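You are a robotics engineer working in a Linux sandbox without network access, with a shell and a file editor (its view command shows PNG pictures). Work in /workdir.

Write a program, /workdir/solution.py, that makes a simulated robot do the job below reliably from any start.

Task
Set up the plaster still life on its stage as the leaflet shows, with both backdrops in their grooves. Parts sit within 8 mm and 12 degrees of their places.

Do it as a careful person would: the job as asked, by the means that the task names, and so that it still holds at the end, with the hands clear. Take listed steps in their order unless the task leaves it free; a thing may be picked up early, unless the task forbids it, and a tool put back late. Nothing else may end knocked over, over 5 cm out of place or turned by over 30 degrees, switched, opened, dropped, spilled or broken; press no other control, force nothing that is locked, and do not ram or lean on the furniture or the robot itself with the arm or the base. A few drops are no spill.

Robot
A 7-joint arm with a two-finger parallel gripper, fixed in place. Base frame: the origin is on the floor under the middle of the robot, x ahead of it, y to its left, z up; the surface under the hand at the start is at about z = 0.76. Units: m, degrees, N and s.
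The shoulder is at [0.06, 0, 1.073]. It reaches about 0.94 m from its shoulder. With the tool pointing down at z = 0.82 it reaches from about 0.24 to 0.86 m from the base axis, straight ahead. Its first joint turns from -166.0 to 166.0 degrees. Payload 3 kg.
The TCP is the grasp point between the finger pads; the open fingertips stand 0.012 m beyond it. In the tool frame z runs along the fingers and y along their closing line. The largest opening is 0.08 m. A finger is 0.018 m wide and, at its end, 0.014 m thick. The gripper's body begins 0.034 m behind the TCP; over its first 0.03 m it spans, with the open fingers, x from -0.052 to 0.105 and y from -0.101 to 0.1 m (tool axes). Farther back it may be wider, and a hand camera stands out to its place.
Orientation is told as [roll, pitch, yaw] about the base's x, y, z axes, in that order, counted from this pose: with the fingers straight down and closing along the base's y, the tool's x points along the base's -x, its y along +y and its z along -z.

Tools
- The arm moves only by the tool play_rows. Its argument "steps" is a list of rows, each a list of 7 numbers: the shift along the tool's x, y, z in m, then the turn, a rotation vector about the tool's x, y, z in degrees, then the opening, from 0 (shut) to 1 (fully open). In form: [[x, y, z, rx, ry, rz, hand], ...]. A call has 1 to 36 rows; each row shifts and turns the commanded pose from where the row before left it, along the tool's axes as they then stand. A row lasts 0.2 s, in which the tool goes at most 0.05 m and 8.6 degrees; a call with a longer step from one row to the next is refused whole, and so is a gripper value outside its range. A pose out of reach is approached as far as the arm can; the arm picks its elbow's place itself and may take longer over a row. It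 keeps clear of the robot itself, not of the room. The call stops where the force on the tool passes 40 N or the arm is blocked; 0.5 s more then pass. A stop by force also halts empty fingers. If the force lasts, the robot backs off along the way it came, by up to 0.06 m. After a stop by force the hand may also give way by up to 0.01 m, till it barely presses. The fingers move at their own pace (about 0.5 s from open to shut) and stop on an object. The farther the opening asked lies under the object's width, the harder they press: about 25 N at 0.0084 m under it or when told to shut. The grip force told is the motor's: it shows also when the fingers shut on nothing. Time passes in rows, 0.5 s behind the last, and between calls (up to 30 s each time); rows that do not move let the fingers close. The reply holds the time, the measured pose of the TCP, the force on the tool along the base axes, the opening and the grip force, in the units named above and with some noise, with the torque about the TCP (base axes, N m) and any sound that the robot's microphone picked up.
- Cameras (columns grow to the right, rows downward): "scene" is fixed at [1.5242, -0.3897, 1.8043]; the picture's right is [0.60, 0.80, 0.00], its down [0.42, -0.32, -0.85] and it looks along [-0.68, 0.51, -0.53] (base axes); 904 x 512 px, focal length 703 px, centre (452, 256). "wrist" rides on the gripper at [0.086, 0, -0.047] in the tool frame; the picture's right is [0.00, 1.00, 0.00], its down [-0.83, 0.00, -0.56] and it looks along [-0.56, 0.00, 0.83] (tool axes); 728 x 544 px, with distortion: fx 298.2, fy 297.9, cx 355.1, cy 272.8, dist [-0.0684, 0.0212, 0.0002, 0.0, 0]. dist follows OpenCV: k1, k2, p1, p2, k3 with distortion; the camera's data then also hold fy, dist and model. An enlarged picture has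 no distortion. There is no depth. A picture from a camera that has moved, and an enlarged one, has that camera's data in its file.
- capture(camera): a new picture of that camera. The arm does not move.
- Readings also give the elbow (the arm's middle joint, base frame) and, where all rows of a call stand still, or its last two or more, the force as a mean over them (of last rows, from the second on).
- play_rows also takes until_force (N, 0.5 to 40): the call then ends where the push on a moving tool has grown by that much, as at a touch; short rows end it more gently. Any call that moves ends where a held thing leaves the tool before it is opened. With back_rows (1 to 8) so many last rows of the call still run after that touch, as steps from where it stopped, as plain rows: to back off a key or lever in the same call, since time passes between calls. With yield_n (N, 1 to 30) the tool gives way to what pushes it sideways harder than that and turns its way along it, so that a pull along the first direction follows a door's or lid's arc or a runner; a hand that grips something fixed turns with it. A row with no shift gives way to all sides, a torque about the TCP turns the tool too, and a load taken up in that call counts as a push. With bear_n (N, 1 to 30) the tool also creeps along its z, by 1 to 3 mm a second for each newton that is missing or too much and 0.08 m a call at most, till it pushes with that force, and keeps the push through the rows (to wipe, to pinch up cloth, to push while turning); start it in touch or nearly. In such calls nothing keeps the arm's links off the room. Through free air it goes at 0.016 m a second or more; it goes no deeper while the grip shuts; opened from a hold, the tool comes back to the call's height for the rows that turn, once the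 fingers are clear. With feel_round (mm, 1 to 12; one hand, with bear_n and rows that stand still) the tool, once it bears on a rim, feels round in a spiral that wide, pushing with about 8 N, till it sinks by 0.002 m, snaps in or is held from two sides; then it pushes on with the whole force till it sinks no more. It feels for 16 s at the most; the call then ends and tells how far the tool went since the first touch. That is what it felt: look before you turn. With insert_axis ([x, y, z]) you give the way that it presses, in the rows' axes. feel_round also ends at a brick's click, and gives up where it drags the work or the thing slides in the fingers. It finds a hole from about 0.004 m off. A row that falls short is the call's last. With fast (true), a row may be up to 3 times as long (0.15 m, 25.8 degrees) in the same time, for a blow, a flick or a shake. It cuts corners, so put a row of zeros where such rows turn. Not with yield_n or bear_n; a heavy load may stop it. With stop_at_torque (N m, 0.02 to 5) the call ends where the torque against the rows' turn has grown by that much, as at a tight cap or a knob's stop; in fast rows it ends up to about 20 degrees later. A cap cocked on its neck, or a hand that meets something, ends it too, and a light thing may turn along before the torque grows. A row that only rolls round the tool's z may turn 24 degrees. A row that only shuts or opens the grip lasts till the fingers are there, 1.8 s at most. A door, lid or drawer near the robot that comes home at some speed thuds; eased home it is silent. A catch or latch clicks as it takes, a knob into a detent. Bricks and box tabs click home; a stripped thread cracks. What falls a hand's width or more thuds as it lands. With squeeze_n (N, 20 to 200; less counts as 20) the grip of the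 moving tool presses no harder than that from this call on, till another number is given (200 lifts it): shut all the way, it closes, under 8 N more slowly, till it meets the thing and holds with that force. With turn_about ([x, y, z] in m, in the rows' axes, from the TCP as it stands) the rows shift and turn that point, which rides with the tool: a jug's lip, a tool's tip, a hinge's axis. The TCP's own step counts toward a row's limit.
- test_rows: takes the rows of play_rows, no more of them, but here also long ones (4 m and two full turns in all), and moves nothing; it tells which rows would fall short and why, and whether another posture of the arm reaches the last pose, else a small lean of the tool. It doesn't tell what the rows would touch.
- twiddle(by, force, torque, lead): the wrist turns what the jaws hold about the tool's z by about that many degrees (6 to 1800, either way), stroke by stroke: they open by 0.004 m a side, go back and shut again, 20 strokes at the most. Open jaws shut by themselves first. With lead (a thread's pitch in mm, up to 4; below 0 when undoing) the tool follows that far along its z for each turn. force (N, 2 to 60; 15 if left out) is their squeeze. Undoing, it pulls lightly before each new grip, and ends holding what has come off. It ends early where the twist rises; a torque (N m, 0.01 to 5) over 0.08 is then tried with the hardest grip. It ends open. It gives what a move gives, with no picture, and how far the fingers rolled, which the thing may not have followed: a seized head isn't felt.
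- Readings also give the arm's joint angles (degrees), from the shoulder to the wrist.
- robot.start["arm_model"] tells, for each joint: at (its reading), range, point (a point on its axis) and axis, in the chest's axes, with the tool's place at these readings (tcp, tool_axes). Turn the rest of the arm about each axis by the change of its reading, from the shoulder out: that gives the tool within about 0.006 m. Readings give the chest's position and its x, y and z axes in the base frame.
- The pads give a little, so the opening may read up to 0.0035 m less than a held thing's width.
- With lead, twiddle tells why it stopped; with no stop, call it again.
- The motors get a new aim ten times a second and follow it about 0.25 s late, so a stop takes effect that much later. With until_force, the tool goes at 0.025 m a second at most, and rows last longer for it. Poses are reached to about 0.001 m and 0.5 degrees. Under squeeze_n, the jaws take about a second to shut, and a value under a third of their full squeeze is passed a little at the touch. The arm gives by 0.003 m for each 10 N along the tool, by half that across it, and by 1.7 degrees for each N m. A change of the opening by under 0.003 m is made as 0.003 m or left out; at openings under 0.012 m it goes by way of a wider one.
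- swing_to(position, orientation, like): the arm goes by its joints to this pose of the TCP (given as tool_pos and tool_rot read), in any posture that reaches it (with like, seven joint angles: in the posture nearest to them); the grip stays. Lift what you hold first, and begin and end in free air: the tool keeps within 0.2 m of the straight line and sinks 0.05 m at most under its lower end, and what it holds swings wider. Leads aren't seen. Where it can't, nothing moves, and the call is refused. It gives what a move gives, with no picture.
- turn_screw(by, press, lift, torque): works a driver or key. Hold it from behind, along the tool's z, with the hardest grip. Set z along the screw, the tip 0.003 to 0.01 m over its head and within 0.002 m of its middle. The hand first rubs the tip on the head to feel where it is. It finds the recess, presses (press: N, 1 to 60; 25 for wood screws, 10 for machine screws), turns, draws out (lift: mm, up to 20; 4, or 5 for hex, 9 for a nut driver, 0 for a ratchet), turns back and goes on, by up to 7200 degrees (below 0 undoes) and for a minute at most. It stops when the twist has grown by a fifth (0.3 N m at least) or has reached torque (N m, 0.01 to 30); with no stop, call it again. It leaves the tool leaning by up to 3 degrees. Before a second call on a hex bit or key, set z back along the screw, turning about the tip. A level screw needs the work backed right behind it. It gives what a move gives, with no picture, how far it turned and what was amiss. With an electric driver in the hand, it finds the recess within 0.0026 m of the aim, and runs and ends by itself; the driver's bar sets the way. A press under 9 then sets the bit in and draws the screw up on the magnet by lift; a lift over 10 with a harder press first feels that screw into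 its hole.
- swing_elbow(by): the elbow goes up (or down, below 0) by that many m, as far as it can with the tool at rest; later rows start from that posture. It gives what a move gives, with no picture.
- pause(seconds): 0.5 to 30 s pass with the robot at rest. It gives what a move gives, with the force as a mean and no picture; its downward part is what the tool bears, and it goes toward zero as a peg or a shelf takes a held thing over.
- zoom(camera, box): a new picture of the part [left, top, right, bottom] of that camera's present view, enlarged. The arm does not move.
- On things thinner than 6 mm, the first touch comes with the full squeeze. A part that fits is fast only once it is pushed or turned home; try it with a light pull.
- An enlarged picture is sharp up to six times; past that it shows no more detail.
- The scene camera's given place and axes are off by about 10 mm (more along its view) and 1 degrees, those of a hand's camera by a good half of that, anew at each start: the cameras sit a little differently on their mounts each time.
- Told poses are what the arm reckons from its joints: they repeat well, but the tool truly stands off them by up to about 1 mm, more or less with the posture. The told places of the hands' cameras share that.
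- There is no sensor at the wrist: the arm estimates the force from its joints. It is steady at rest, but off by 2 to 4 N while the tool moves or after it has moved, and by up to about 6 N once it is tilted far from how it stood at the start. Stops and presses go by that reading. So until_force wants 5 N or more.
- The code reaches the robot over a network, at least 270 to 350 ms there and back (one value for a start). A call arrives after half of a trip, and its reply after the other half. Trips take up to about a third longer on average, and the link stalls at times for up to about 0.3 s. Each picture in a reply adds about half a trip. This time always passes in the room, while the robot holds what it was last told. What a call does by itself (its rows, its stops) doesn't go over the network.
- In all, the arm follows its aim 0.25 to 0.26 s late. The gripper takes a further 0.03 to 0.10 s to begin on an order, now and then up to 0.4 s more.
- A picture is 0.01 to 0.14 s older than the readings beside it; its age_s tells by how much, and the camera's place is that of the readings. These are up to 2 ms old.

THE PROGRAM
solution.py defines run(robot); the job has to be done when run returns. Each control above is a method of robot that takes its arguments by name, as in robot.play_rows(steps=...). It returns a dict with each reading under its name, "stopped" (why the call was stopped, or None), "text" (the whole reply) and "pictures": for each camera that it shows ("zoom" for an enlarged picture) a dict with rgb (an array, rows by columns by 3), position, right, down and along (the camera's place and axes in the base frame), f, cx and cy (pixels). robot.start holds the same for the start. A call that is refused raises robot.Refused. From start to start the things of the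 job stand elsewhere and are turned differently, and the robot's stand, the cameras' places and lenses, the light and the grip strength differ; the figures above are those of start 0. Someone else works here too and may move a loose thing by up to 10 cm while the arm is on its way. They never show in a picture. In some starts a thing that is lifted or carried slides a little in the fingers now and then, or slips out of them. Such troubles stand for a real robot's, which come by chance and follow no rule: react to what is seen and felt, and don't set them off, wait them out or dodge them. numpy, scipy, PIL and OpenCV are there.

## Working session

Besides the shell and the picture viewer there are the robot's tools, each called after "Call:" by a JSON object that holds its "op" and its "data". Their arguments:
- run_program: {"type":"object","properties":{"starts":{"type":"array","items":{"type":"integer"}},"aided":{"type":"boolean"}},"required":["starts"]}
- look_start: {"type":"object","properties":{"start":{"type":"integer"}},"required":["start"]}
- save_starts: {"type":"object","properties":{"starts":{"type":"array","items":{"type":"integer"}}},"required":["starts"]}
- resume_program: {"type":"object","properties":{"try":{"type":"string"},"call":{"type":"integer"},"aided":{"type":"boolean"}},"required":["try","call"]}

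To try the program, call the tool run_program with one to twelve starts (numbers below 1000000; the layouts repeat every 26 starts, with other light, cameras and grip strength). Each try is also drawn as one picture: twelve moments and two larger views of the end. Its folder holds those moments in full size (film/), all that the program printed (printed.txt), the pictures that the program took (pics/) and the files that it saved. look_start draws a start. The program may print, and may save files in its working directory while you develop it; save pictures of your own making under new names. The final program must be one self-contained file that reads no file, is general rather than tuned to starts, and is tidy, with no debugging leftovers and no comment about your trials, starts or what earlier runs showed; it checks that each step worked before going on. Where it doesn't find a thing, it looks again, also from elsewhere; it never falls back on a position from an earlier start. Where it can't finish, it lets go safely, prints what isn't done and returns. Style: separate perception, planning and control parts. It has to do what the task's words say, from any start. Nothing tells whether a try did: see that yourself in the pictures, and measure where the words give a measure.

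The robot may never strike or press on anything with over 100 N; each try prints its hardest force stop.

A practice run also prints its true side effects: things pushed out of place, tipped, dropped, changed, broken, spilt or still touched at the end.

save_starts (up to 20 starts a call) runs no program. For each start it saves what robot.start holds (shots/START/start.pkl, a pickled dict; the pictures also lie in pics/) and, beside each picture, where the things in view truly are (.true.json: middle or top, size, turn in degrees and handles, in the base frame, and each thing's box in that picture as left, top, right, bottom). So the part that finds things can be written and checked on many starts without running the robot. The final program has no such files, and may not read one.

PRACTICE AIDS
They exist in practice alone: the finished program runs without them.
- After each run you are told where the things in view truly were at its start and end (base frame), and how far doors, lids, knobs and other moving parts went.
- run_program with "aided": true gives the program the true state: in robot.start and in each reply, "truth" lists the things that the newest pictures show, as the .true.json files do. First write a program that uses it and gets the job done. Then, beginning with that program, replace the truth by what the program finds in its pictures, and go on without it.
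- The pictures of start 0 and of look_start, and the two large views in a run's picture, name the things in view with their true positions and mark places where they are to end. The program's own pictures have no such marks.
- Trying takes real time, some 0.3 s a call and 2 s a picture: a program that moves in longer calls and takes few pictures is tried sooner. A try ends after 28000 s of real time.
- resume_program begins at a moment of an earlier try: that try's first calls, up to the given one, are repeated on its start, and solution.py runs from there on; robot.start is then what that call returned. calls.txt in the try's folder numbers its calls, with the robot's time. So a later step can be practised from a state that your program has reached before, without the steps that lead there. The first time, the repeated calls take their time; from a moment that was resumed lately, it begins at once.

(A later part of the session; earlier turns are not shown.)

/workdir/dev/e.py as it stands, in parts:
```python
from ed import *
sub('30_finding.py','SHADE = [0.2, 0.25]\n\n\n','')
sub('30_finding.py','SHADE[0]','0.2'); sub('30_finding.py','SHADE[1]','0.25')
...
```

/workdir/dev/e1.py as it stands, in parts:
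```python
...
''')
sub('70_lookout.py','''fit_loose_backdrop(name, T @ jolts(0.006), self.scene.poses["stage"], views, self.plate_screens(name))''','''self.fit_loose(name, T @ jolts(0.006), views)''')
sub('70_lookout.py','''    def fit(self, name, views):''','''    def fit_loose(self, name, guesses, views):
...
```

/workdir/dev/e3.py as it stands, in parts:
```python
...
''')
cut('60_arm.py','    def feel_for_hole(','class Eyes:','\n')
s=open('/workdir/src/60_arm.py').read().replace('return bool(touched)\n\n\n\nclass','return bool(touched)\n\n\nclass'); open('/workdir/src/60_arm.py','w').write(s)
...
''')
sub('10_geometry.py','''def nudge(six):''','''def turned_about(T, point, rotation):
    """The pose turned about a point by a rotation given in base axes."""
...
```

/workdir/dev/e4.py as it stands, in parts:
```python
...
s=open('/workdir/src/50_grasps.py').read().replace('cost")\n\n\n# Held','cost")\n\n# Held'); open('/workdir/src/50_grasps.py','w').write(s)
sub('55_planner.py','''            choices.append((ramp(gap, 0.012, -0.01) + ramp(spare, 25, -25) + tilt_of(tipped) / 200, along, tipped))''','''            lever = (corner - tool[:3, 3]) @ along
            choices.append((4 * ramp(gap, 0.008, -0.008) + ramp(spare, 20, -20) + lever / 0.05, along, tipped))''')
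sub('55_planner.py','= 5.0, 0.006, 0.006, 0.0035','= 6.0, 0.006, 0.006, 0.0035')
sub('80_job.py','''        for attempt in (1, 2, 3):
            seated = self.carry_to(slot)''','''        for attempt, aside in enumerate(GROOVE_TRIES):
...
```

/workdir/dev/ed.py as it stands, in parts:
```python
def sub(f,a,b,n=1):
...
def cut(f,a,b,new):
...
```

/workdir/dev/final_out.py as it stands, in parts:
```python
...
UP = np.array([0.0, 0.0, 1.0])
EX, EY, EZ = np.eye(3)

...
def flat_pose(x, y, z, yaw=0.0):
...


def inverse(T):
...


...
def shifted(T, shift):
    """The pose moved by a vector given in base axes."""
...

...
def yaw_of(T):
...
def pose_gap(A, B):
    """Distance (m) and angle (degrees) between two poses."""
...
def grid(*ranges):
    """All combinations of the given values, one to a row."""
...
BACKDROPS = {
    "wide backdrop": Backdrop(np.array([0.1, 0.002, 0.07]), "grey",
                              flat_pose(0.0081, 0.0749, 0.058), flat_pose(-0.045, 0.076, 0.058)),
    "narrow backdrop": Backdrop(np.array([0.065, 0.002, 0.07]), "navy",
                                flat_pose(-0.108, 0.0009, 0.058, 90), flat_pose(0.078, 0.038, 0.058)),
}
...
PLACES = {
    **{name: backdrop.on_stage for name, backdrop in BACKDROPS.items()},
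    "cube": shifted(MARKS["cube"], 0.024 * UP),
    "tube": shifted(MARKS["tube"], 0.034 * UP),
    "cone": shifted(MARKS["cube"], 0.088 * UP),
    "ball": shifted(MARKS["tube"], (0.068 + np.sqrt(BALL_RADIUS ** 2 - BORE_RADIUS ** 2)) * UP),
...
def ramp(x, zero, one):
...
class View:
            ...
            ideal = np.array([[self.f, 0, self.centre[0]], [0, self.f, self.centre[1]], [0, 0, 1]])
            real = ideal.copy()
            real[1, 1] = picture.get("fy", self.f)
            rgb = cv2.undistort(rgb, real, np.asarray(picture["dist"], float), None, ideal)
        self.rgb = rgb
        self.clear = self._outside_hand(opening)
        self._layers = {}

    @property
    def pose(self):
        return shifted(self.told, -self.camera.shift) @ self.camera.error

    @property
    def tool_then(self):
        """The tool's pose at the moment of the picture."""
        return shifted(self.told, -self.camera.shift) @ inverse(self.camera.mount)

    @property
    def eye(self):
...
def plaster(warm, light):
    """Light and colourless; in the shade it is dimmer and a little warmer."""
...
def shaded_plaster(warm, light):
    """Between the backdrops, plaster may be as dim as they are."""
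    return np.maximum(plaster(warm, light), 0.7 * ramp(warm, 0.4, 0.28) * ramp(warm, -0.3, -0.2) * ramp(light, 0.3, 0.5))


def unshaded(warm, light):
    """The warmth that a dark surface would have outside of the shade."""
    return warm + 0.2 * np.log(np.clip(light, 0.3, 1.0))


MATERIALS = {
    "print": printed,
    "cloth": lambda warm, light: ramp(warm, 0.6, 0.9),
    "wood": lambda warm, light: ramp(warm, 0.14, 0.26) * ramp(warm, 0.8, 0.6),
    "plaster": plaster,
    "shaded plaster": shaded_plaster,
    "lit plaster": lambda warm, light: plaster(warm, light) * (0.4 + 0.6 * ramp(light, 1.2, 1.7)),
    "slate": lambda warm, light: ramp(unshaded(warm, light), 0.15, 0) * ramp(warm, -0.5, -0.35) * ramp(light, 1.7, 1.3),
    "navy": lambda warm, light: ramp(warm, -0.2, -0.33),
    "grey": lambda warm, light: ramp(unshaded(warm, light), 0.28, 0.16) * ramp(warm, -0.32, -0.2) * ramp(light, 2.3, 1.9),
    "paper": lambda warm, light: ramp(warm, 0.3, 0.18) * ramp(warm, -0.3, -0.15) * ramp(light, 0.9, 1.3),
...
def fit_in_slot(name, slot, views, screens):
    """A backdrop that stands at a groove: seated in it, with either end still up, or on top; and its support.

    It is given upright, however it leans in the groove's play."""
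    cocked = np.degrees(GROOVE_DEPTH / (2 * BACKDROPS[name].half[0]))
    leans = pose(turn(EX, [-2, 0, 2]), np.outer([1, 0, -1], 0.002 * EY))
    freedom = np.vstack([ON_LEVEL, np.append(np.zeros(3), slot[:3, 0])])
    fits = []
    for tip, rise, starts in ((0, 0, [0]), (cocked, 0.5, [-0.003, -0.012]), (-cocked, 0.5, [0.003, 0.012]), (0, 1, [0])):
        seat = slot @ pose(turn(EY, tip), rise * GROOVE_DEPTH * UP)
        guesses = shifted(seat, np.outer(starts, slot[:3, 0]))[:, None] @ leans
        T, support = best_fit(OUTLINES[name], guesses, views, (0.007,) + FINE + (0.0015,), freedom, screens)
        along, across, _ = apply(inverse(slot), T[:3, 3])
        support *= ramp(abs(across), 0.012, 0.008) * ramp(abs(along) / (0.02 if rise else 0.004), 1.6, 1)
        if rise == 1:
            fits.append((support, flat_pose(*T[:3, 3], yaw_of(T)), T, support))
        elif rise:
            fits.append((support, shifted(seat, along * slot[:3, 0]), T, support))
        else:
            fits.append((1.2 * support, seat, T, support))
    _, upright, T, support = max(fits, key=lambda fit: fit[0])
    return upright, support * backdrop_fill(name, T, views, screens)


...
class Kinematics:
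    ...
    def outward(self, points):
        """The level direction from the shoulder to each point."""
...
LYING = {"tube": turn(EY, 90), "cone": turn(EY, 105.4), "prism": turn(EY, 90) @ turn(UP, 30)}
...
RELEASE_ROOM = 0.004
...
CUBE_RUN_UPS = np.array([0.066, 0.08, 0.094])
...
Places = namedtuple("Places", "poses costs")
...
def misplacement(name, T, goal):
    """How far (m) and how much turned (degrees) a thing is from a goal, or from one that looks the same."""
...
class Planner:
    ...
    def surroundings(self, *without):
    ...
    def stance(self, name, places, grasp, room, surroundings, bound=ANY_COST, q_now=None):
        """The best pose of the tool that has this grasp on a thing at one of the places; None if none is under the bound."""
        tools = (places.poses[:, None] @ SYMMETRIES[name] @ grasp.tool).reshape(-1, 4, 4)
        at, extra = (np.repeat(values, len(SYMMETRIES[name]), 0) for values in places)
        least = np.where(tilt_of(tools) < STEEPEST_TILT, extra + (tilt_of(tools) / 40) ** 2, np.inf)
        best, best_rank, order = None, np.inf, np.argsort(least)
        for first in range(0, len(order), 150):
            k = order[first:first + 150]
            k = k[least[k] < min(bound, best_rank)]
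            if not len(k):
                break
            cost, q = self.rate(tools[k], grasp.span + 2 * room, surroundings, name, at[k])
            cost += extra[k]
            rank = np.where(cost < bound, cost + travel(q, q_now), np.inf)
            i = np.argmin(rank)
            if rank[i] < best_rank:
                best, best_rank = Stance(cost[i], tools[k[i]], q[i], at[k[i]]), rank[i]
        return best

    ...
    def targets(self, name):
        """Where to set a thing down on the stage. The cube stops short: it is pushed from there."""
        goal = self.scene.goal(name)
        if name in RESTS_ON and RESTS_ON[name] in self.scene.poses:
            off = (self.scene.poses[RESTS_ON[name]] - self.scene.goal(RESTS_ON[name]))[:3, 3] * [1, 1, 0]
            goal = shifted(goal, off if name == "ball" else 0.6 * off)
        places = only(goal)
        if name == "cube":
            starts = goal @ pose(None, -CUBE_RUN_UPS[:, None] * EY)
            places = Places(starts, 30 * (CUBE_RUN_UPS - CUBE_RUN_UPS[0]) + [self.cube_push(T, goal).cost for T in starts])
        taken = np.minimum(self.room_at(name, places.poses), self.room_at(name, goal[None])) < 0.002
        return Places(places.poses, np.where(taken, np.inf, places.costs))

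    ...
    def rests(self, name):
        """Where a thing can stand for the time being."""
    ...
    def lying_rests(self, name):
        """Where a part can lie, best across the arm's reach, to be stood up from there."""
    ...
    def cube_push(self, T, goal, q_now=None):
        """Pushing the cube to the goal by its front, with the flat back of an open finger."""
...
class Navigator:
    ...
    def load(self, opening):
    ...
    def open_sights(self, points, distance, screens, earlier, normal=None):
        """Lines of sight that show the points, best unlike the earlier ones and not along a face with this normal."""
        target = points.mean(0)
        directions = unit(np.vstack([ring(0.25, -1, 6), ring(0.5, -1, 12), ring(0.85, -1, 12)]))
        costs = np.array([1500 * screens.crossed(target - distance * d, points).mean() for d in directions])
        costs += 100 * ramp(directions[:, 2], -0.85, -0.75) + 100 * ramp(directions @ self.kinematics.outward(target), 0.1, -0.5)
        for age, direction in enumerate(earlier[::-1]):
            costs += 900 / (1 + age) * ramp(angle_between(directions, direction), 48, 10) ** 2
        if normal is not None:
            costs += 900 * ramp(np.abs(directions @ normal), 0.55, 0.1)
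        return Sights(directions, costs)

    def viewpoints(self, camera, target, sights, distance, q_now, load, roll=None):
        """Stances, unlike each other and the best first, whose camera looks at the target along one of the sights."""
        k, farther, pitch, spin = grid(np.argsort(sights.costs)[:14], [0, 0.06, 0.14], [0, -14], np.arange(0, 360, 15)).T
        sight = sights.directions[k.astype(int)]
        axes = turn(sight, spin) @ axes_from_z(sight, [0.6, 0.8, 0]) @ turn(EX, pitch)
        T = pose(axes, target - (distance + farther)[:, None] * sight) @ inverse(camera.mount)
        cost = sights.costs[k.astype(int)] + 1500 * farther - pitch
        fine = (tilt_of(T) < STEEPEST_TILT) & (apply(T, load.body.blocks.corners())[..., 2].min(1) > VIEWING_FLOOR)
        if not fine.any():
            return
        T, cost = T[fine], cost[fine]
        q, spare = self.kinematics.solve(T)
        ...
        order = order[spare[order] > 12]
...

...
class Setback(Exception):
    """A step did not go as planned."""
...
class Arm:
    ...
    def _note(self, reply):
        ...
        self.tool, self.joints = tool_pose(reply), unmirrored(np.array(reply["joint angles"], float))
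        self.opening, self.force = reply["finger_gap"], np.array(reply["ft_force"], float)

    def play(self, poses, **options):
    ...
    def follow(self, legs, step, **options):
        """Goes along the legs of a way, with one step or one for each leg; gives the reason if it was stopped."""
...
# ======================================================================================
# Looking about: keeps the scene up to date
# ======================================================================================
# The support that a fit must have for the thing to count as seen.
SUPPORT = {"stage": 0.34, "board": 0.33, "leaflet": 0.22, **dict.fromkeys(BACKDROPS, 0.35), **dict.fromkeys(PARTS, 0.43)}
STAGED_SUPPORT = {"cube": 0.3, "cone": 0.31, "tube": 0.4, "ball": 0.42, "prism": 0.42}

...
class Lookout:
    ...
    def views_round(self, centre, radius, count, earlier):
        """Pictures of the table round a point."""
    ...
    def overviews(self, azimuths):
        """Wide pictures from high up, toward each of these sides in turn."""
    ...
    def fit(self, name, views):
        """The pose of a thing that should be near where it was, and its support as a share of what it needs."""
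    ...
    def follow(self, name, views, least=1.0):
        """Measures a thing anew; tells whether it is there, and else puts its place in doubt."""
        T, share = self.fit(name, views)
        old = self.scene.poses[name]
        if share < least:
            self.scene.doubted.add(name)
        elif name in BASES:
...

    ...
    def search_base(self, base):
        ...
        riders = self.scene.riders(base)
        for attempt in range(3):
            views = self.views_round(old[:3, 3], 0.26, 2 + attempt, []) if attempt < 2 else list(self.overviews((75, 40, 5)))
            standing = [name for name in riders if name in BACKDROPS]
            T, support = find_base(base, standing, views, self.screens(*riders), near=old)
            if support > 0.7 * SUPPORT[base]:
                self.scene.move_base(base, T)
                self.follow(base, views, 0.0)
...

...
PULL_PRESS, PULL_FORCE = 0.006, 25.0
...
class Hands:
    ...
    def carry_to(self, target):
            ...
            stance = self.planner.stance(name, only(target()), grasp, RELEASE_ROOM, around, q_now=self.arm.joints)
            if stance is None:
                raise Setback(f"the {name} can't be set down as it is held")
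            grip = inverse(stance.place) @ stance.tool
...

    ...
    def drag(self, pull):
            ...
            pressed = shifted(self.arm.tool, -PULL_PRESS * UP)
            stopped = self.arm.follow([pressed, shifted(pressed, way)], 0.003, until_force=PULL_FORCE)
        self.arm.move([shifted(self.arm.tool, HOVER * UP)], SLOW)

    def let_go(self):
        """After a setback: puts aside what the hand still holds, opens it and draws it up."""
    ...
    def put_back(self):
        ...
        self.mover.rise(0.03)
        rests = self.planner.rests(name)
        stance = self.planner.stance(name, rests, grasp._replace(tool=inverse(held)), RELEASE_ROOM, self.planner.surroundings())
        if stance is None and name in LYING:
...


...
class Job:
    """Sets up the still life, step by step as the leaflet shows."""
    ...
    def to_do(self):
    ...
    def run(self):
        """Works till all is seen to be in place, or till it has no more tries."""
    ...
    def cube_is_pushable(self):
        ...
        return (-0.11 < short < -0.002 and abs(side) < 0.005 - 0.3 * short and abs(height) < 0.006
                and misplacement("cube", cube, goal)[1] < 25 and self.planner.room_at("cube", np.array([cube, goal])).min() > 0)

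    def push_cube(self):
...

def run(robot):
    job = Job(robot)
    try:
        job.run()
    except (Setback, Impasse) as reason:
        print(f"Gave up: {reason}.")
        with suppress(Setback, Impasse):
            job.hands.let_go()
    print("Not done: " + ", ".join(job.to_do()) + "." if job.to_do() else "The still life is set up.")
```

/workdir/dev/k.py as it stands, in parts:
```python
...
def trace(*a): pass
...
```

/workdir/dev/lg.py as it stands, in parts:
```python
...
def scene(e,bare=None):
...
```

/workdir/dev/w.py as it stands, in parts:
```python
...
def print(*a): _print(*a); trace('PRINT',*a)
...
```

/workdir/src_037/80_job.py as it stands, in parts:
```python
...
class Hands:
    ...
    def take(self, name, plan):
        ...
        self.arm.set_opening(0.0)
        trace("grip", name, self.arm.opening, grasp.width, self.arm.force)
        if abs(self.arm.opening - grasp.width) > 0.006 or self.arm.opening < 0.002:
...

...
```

```bash
cd /workdir; rm -rf src_037b; cp -r src src_037b; cd dev; cat > e_tidy.py <<'EOF'
from ed import *
sub('10_geometry.py','EX, EY, EZ = np.eye(3)','EX, EY = np.eye(3)[:2]')
cut('20_vision.py','    @property\n    def tool_then','    @property\n    def eye','')
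sub('20_vision.py','''    return np.maximum(plaster(warm, light), 0.7 * ramp(warm, 0.4, 0.28) * ramp(warm, -0.3, -0.2) * ramp(light, 0.3, 0.5))
''','''    dim = ramp(warm, 0.4, 0.28) * ramp(warm, -0.3, -0.2) * ramp(light, 0.3, 0.5)
    return np.maximum(plaster(warm, light), 0.7 * dim)
''')
sub('20_vision.py','''    return warm + 0.2 * np.log(np.clip(light, 0.3, 1.0))

''','''    return warm + 0.2 * np.log(np.clip(light, 0.3, 1.0))


def slate(warm, light):
    return ramp(unshaded(warm, light), 0.15, 0) * ramp(warm, -0.5, -0.35) * ramp(light, 1.7, 1.3)


def grey(warm, light):
    return ramp(unshaded(warm, light), 0.28, 0.16) * ramp(warm, -0.32, -0.2) * ramp(light, 2.3, 1.9)

''')
cut('20_vision.py','    "slate": lambda','    "navy"','    "slate": slate,\n')
cut('20_vision.py','    "grey": lambda','    "paper"','    "grey": grey,\n')
sub('20_vision.py','MATERIALS = {','# How much a pixel looks like each material (0 to 1), from its warmth and its brightness.\nMATERIALS = {')
sub('30_finding.py','''    fits = []
    for tip, rise, starts in ((0, 0, [0]), (cocked, 0.5, [-0.003, -0.012]), (-cocked, 0.5, [0.003, 0.012]), (0, 1, [0])):
''','''    seatings = ((0, 0, [0]), (cocked, 0.5, [-0.003, -0.012]), (-cocked, 0.5, [0.003, 0.012]), (0, 1, [0]))
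    fits = []
    for tip, rise, starts in seatings:
''')
cut('30_finding.py','        if rise == 1:\n','    return upright, support * backdrop_fill','''        if rise == 1:
            seat = flat_pose(*T[:3, 3], yaw_of(T))
        elif rise:
            seat = shifted(seat, along * slot[:3, 0])
        fits.append((support * (1.0 if rise else 1.2), seat, T, support))
    _, upright, T, support = max(fits, key=lambda fit: fit[0])
    trace("seat", name, np.array([f[3] for f in fits]), (inverse(slot) @ T)[:3, 3] * 1000)
''')
sub('55_planner.py','"""The best pose of the tool that has this grasp on a thing at one of the places; None if none is under the bound."""','"""The best pose of the tool with this grasp on a thing at one of the places, if it is under the bound."""')
sub('55_planner.py','''            places = Places(starts, 30 * (CUBE_RUN_UPS - CUBE_RUN_UPS[0]) + [self.cube_push(T, goal).cost for T in starts])
''','''            push_costs = [self.cube_push(T, goal).cost for T in starts]
            places = Places(starts, 30 * (CUBE_RUN_UPS - CUBE_RUN_UPS[0]) + push_costs)
''')
sub('57_routes.py','''        costs += 100 * ramp(directions[:, 2], -0.85, -0.75) + 100 * ramp(directions @ self.kinematics.outward(target), 0.1, -0.5)
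''','''        costs += 100 * ramp(directions[:, 2], -0.85, -0.75)
        costs += 100 * ramp(directions @ self.kinematics.outward(target), 0.1, -0.5)
''')
sub('57_routes.py','''        k, farther, pitch, spin = grid(np.argsort(sights.costs)[:14], [0, 0.06, 0.14], [0, -14], np.arange(0, 360, 15)).T
''','''        cheapest = np.argsort(sights.costs)[:14]
        k, farther, pitch, spin = grid(cheapest, [0, 0.06, 0.14], [0, -14], np.arange(0, 360, 15)).T
''')
sub('60_arm.py','''        self.opening, self.force = reply["finger_gap"], np.array(reply["ft_force"], float)
''','''        self.opening = reply["finger_gap"]
''')
import re
s=open('/workdir/src/80_job.py').read(); open('/workdir/src/80_job.py','w').write(s.replace('self.arm.force','np.array(self.arm.reply["ft_force"])'))
sub('70_lookout.py','''SUPPORT = {"stage": 0.34, "board": 0.33, "leaflet": 0.22, **dict''','''SUPPORT = {"stage": 0.34, "board": 0.33, "leaflet": 0.22,
           **dict''')
sub('70_lookout.py','''        old = self.scene.poses[name]
        trace("follow", name, len(views), share, (T - old)[:3, 3] * 1000, misplacement(name, T, old)[1] if name in PLACES else pose_gap(T, old)[1])
''','''        trace("follow", name, len(views), share, (T - (old := self.scene.poses[name]))[:3, 3] * 1000, misplacement(name, T, old)[1] if name in PLACES else pose_gap(T, old)[1])
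''')
sub('70_lookout.py','''        for attempt in range(3):
            views = self.views_round(old[:3, 3], 0.26, 2 + attempt, []) if attempt < 2 else list(self.overviews((75, 40, 5)))
            standing = [name for name in riders if name in BACKDROPS]
''','''        standing = [name for name in riders if name in BACKDROPS]
        for count in (2, 3, None):
            views = self.views_round(old[:3, 3], 0.26, count, []) if count else list(self.overviews((75, 40, 5)))
''')
sub('80_job.py','''            stopped = self.arm.follow([pressed, shifted(pressed, way)], 0.003, until_force=PULL_FORCE)
            trace("drawn", stopped,''','''            self.arm.follow([pressed, shifted(pressed, way)], 0.003, until_force=PULL_FORCE)
            trace("drawn", self.arm.reply["stopped"],''')
cut('80_job.py','        rests = self.planner.rests(name)\n        stance = self.planner.stance','        if stance is None:\n            raise Setback(f"there is no place','''        grasp, around = grasp._replace(tool=inverse(held)), self.planner.surroundings()
        stance = self.planner.stance(name, self.planner.rests(name), grasp, RELEASE_ROOM, around)
        if stance is None and name in LYING:
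            stance = self.planner.stance(name, self.planner.lying_rests(name), grasp, RELEASE_ROOM, around)
''')
sub('80_job.py','''                and misplacement("cube", cube, goal)[1] < 25 and self.planner.room_at''','''                and misplacement("cube", cube, goal)[1] < 25
                and self.planner.room_at''')
sub('70_lookout.py','# Looking about: keeps the scene up to date','# Control: looking about, which keeps the scene up to date')
EOF
python e_tidy.py; python final.py; grep -n -i -E "start[0-9 ]|trial|earlier run|debug|TODO" final_out.py | grep -v "def \|= " | head; cat /workdir/runs/037_105/printed.txt; ls /workdir/runs/037_105; cat /workdir/runs/037_105/../037_119/trace.txt | grep -E "seat|down" | head -30
```

```text
UNUSED local search_level score
UNUSED local search_level score
2725 lines
698:    """Small level moves, to start a fit from."""
1703:            if not trial.can_hold(name, trial.targets(name), RELEASE_ROOM, bound):
1717:            trial.scene.move_base("stage", shifted(stage, nearer * inward))cat: /workdir/runs/037_105/printed.txt: No such file or directory
ls: cannot access '/workdir/runs/037_105': No such file or directory
cat: /workdir/runs/037_105/../037_119/trace.txt: No such file or directory
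```

```bash
cd /workdir; python dev/chk.py 037; for s in 119 126; do echo == $s; grep -E "seat|down|dip|beside" runs/037_start$s/trace.txt | head -24; done; ls runs/037_start119; python - <<'EOF'
import pickle,numpy as np
for s in (119,126):
    L,_=pickle.load(open(f'/workdir/runs/037_start{s}/log.pkl','rb')); th={}
    for e in L:
        t=e['truth'] or []
        if isinstance(t,dict): t=[x for v in t.values() for x in (v if isinstance(v,list) else [])]
        for x in t:
            if isinstance(x,dict) and 'centre' in x: th[x['name']]=x
    c=np.array(th['still-life stage']['centre']); y=th['still-life stage'].get('yaw',th['still-life stage'].get('turn')); a=np.radians(y); R=np.array([[np.cos(a),-np.sin(a)],[np.sin(a),np.cos(a)]])
    for n in ('wide backdrop','narrow backdrop'): print(s,n,R.T@(np.array(th[n]['centre'])[:2]-c[:2])*1000,th[n])
EOF
```

```text
037_start105 OK  wide  0.8/1 | narro 1.2/1 | cube 1.9/1 | tube 0.5 | cone 1.9 | ball 0.5 | prism 1.0/1
037_start109 OK  wide  1.1/0 | narro 3.5/0 | cube 1.0/0 | tube 0.5 | cone 0.1 | ball 0.5 | prism 0.9/0
037_start118 OK  wide  0.5/1 | narro 1.1/1 | cube 1.5/0 | tube 1.1 | cone 1.5 | ball 1.1 | prism 1.9/0
037_start119 OK  wide  4.8/0 | narro 3.9/0 | cube 1.5/0 | tube 0.8 | cone 2.5 | ball 0.8 | prism 0.5/1
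037_start120 OK  wide  0.5/0 | narro 1.1/0 | cube 1.7/1 | tube 1.1 | cone 1.2 | ball 1.1 | prism 1.4/1
037_start121 OK  wide  1.2/0 | narro 2.0/0 | cube 0.9/0 | tube 0.9 | cone 2.1 | ball 0.9 | prism 0.6/0
037_start122 OK  wide  1.1/0 | narro 1.7/0 | cube 2.9/0 | tube 0.6 | cone 2.9 | ball 0.6 | prism 2.8/0
037_start123 OK  wide  0.7/0 | narro 3.7/0 | cube 0.5/0 | tube 0.5 | cone 0.7 | ball 0.5 | prism 0.4/0
037_start124 OK  wide  1.3/0 | narro 0.2/0 | cube 1.6/0 | tube 1.0 | cone 0.8 | ball 1.0 | prism 2.4/1
037_start125 OK  wide  1.9/0 | narro 4.1/0 | cube 0.4/1 | tube 0.6 | cone 0.4 | ball 0.6 | prism 2.4/1
037_start126 OK  wide  4.8/0 | narro 3.2/0 | cube 1.6/0 | tube 0.4 | cone 3.1 | ball 0.4 | prism 2.0/1
037_start127 OK  wide  2.1/0 | narro 2.0/0 | cube 1.6/0 | tube 1.0 | cone 1.9 | ball 1.0 | prism 0.9/0
== 119
  23   69s seat wide backdrop [0.576,0.438,0.456,0.478] [0.793,1.167,0.]
  23   69s seat narrow backdrop [0.583,0.359,0.346,0.388] [-0.33,-0.231,0.]
  27   90s seat wide backdrop [0.593,0.377,0.288,0.422] [-0.137,0.64,0.]
  43  133s beside 11.4 True
  47  141s dip 0.145 -6 [-0.7,0.,0.]
  49  148s down [-0.616,-0.145,0.893] [-0.4,0.2,1.]
  56  163s seat wide backdrop [0.676,0.296,0.289,0.397] [0.9,-3.6,0.]
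  60  176s seat narrow backdrop [0.622,0.257,0.284,0.369] [-0.203,-0.649,0.]
  75  215s beside 12.3 True
  79  222s dip 0.0706 -6.4 [0.4,-0.4,0.7]
  81  230s down [-0.502,0.517,0.638] [-0.5,0.3,5.1]
  88  249s seat narrow backdrop [0.574,0.264,0.257,0.321] [-0.4,3.9,0.]
 109  302s set down [0.011,-0.181,0.255] [-0.5,2.1,0.2] True
 157  421s set down [0.822,0.511,1.256] [-1.2,-1.,1.4] True
 185  488s set down [-0.2,-0.4,2.8] [-0.4,0.4,1.2] True
 213  552s set down [1.082,0.379,1.46] [-0.6,-0.4,1.4] True
 241  619s set down [0.015,-0.091,-0.478] [-1.7,2.3,0.8] True
 254  646s seat wide backdrop [0.656,0.361,0.349,0.414] [0.3,-3.9,0.]
 254  646s seat narrow backdrop [0.655,0.342,0.339,0.424] [-0.5,3.7,0.]
== 126
  23   67s seat wide backdrop [0.771,0.537,0.568,0.586] [0.811,0.001,0.]
  23   67s seat narrow backdrop [0.785,0.53,0.563,0.596] [0.766,-0.242,0.]
  27   86s seat wide backdrop [0.761,0.383,0.306,0.454] [-0.148,-1.118,0.]
  43  130s beside 11.8 True
  47  138s dip 0.577 -6.7 [-0.1,3.1,-0.4]
  49  145s down [-0.074,-0.031,0.017] [-1.1,1.7,2.]
  56  161s seat wide backdrop [0.749,0.361,0.319,0.411] [-0.,-3.9,0.]
  60  170s seat narrow backdrop [0.842,0.415,0.441,0.593] [-0.235,-0.578,0.]
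  76  206s beside 29.1 True
  79  212s beside 41.1 True
  83  226s beside 13.4 True
  87  234s dip 0.191 0.5 [-0.7,2.9,-0.3]
  89  240s dip -0.0232 -0.6 [-0.5,2.2,2.1]
  91  248s dip 0.137 -1.3 [-3.,1.9,10.7]
  96  261s beside 12.5 True
 100  268s dip -0.0109 -0.4 [1.6,1.5,0.6]
 102  274s dip 0.174 -1.4 [-0.7,3.2,1.4]
 104  282s dip -0.149 -1.5 [0.,1.9,0.6]
 109  296s beside 10.5 True
 113  302s dip -0.593 0.5 [-2.1,1.4,2.]
 115  308s dip 0.554 -5.4 [-0.6,3.6,-0.2]
 117  317s down [0.422,-0.415,1.318] [-1.5,2.2,1.8]
 128  343s seat narrow backdrop [0.728,0.308,0.298,0.388] [-0.1,-2.1,0.]
 149  395s set down [-0.093,-0.305,-0.633] [-2.,1.9,1.1] True
calls.txt
film
film.png
joints.txt
log.pkl
pics
printed.txt
solution.py
trace.txt
119 wide backdrop [ 8.01606174 70.14800606] {'name': 'wide backdrop', 'centre': [0.601, 0.027, 0.836], 'size': [0.2, 0.004, 0.14], 'yaw': -31.0, 'tilt': 3, 'foot_top_z': [0.766, 0.906]}
119 narrow backdrop [-111.64523114   -0.58511905] {'name': 'narrow backdrop', 'centre': [0.74, 0.026, 0.836], 'size': [0.13, 0.004, 0.14], 'yaw': -121.0, 'tilt': 3, 'foot_top_z': [0.766, 0.906]}
126 wide backdrop [ 6.63099247 70.29246004] {'name': 'wide backdrop', 'centre': [0.426, 0.457, 0.836], 'size': [0.2, 0.004, 0.14], 'yaw': -159.0, 'tilt': 3, 'foot_top_z': [0.766, 0.906]}
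126 narrow backdrop [-105.10886388   -0.35599715] {'name': 'narrow backdrop', 'centre': [0.505, 0.563, 0.836], 'size': [0.13, 0.004, 0.14], 'yaw': -69.0, 'tilt': 2, 'foot_top_z': [0.766, 0.906]}
```

```bash
cd /workdir/dev; cat > e_tidy2.py <<'EOF'
from ed import *
s=open('/workdir/src/80_job.py').read(); i=s.index('def run(robot):\n    job')
open('/workdir/src/80_job.py','w').write(s[:i]+'''def run(robot):
    job = Job(robot)
    try:
        job.run()
    except Exception as reason:
        print(f"Gave up ({type(reason).__name__}): {reason}.")
        with suppress(Setback, Impasse):
            job.hands.let_go()
    left = job.to_do()
    print(f"Not done: {', '.join(left)}." if left else "The still life is set up.")
''')
EOF
python e_tidy2.py; python final.py; cp final_out.py ../solution.py; cd ..; python -c "
import time; t=time.time(); import solution; print(time.time()-t)"; rm -rf __pycache__; sed -n 1,32p solution.py
```

```text
UNUSED local search_level score
UNUSED local search_level score
2726 lines
2.3793959617614746
"""Sets up the plaster still life on its stage, as the leaflet shows.

The hand camera finds the stage, the leaflet, the cast board and the pieces by fitting their known
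shapes to its pictures. The leaflet's steps are then taken in their order: the wide and the narrow
backdrop into their grooves, the cube, the tube, the cone on the cube, the ball on the tube, the prism.
Each step is checked by touch and by sight, and whatever has moved or slipped is looked for and fetched.

The parts of this file: geometry and shapes, perception, planning, control, and the job itself.
Lengths are in m and angles in degrees, unless said otherwise; poses are 4 x 4 matrices in the base frame.
"""

from collections import namedtuple
from contextlib import suppress
from copy import deepcopy
from functools import lru_cache
from itertools import islice, product

import cv2
import numpy as np
from scipy import ndimage
from scipy.sparse import csr_matrix
from scipy.spatial import ConvexHull
from scipy.spatial.transform import Rotation, Slerp


# ======================================================================================
# Geometry
# ======================================================================================

UP = np.array([0.0, 0.0, 1.0])
EX, EY = np.eye(3)[:2]
```

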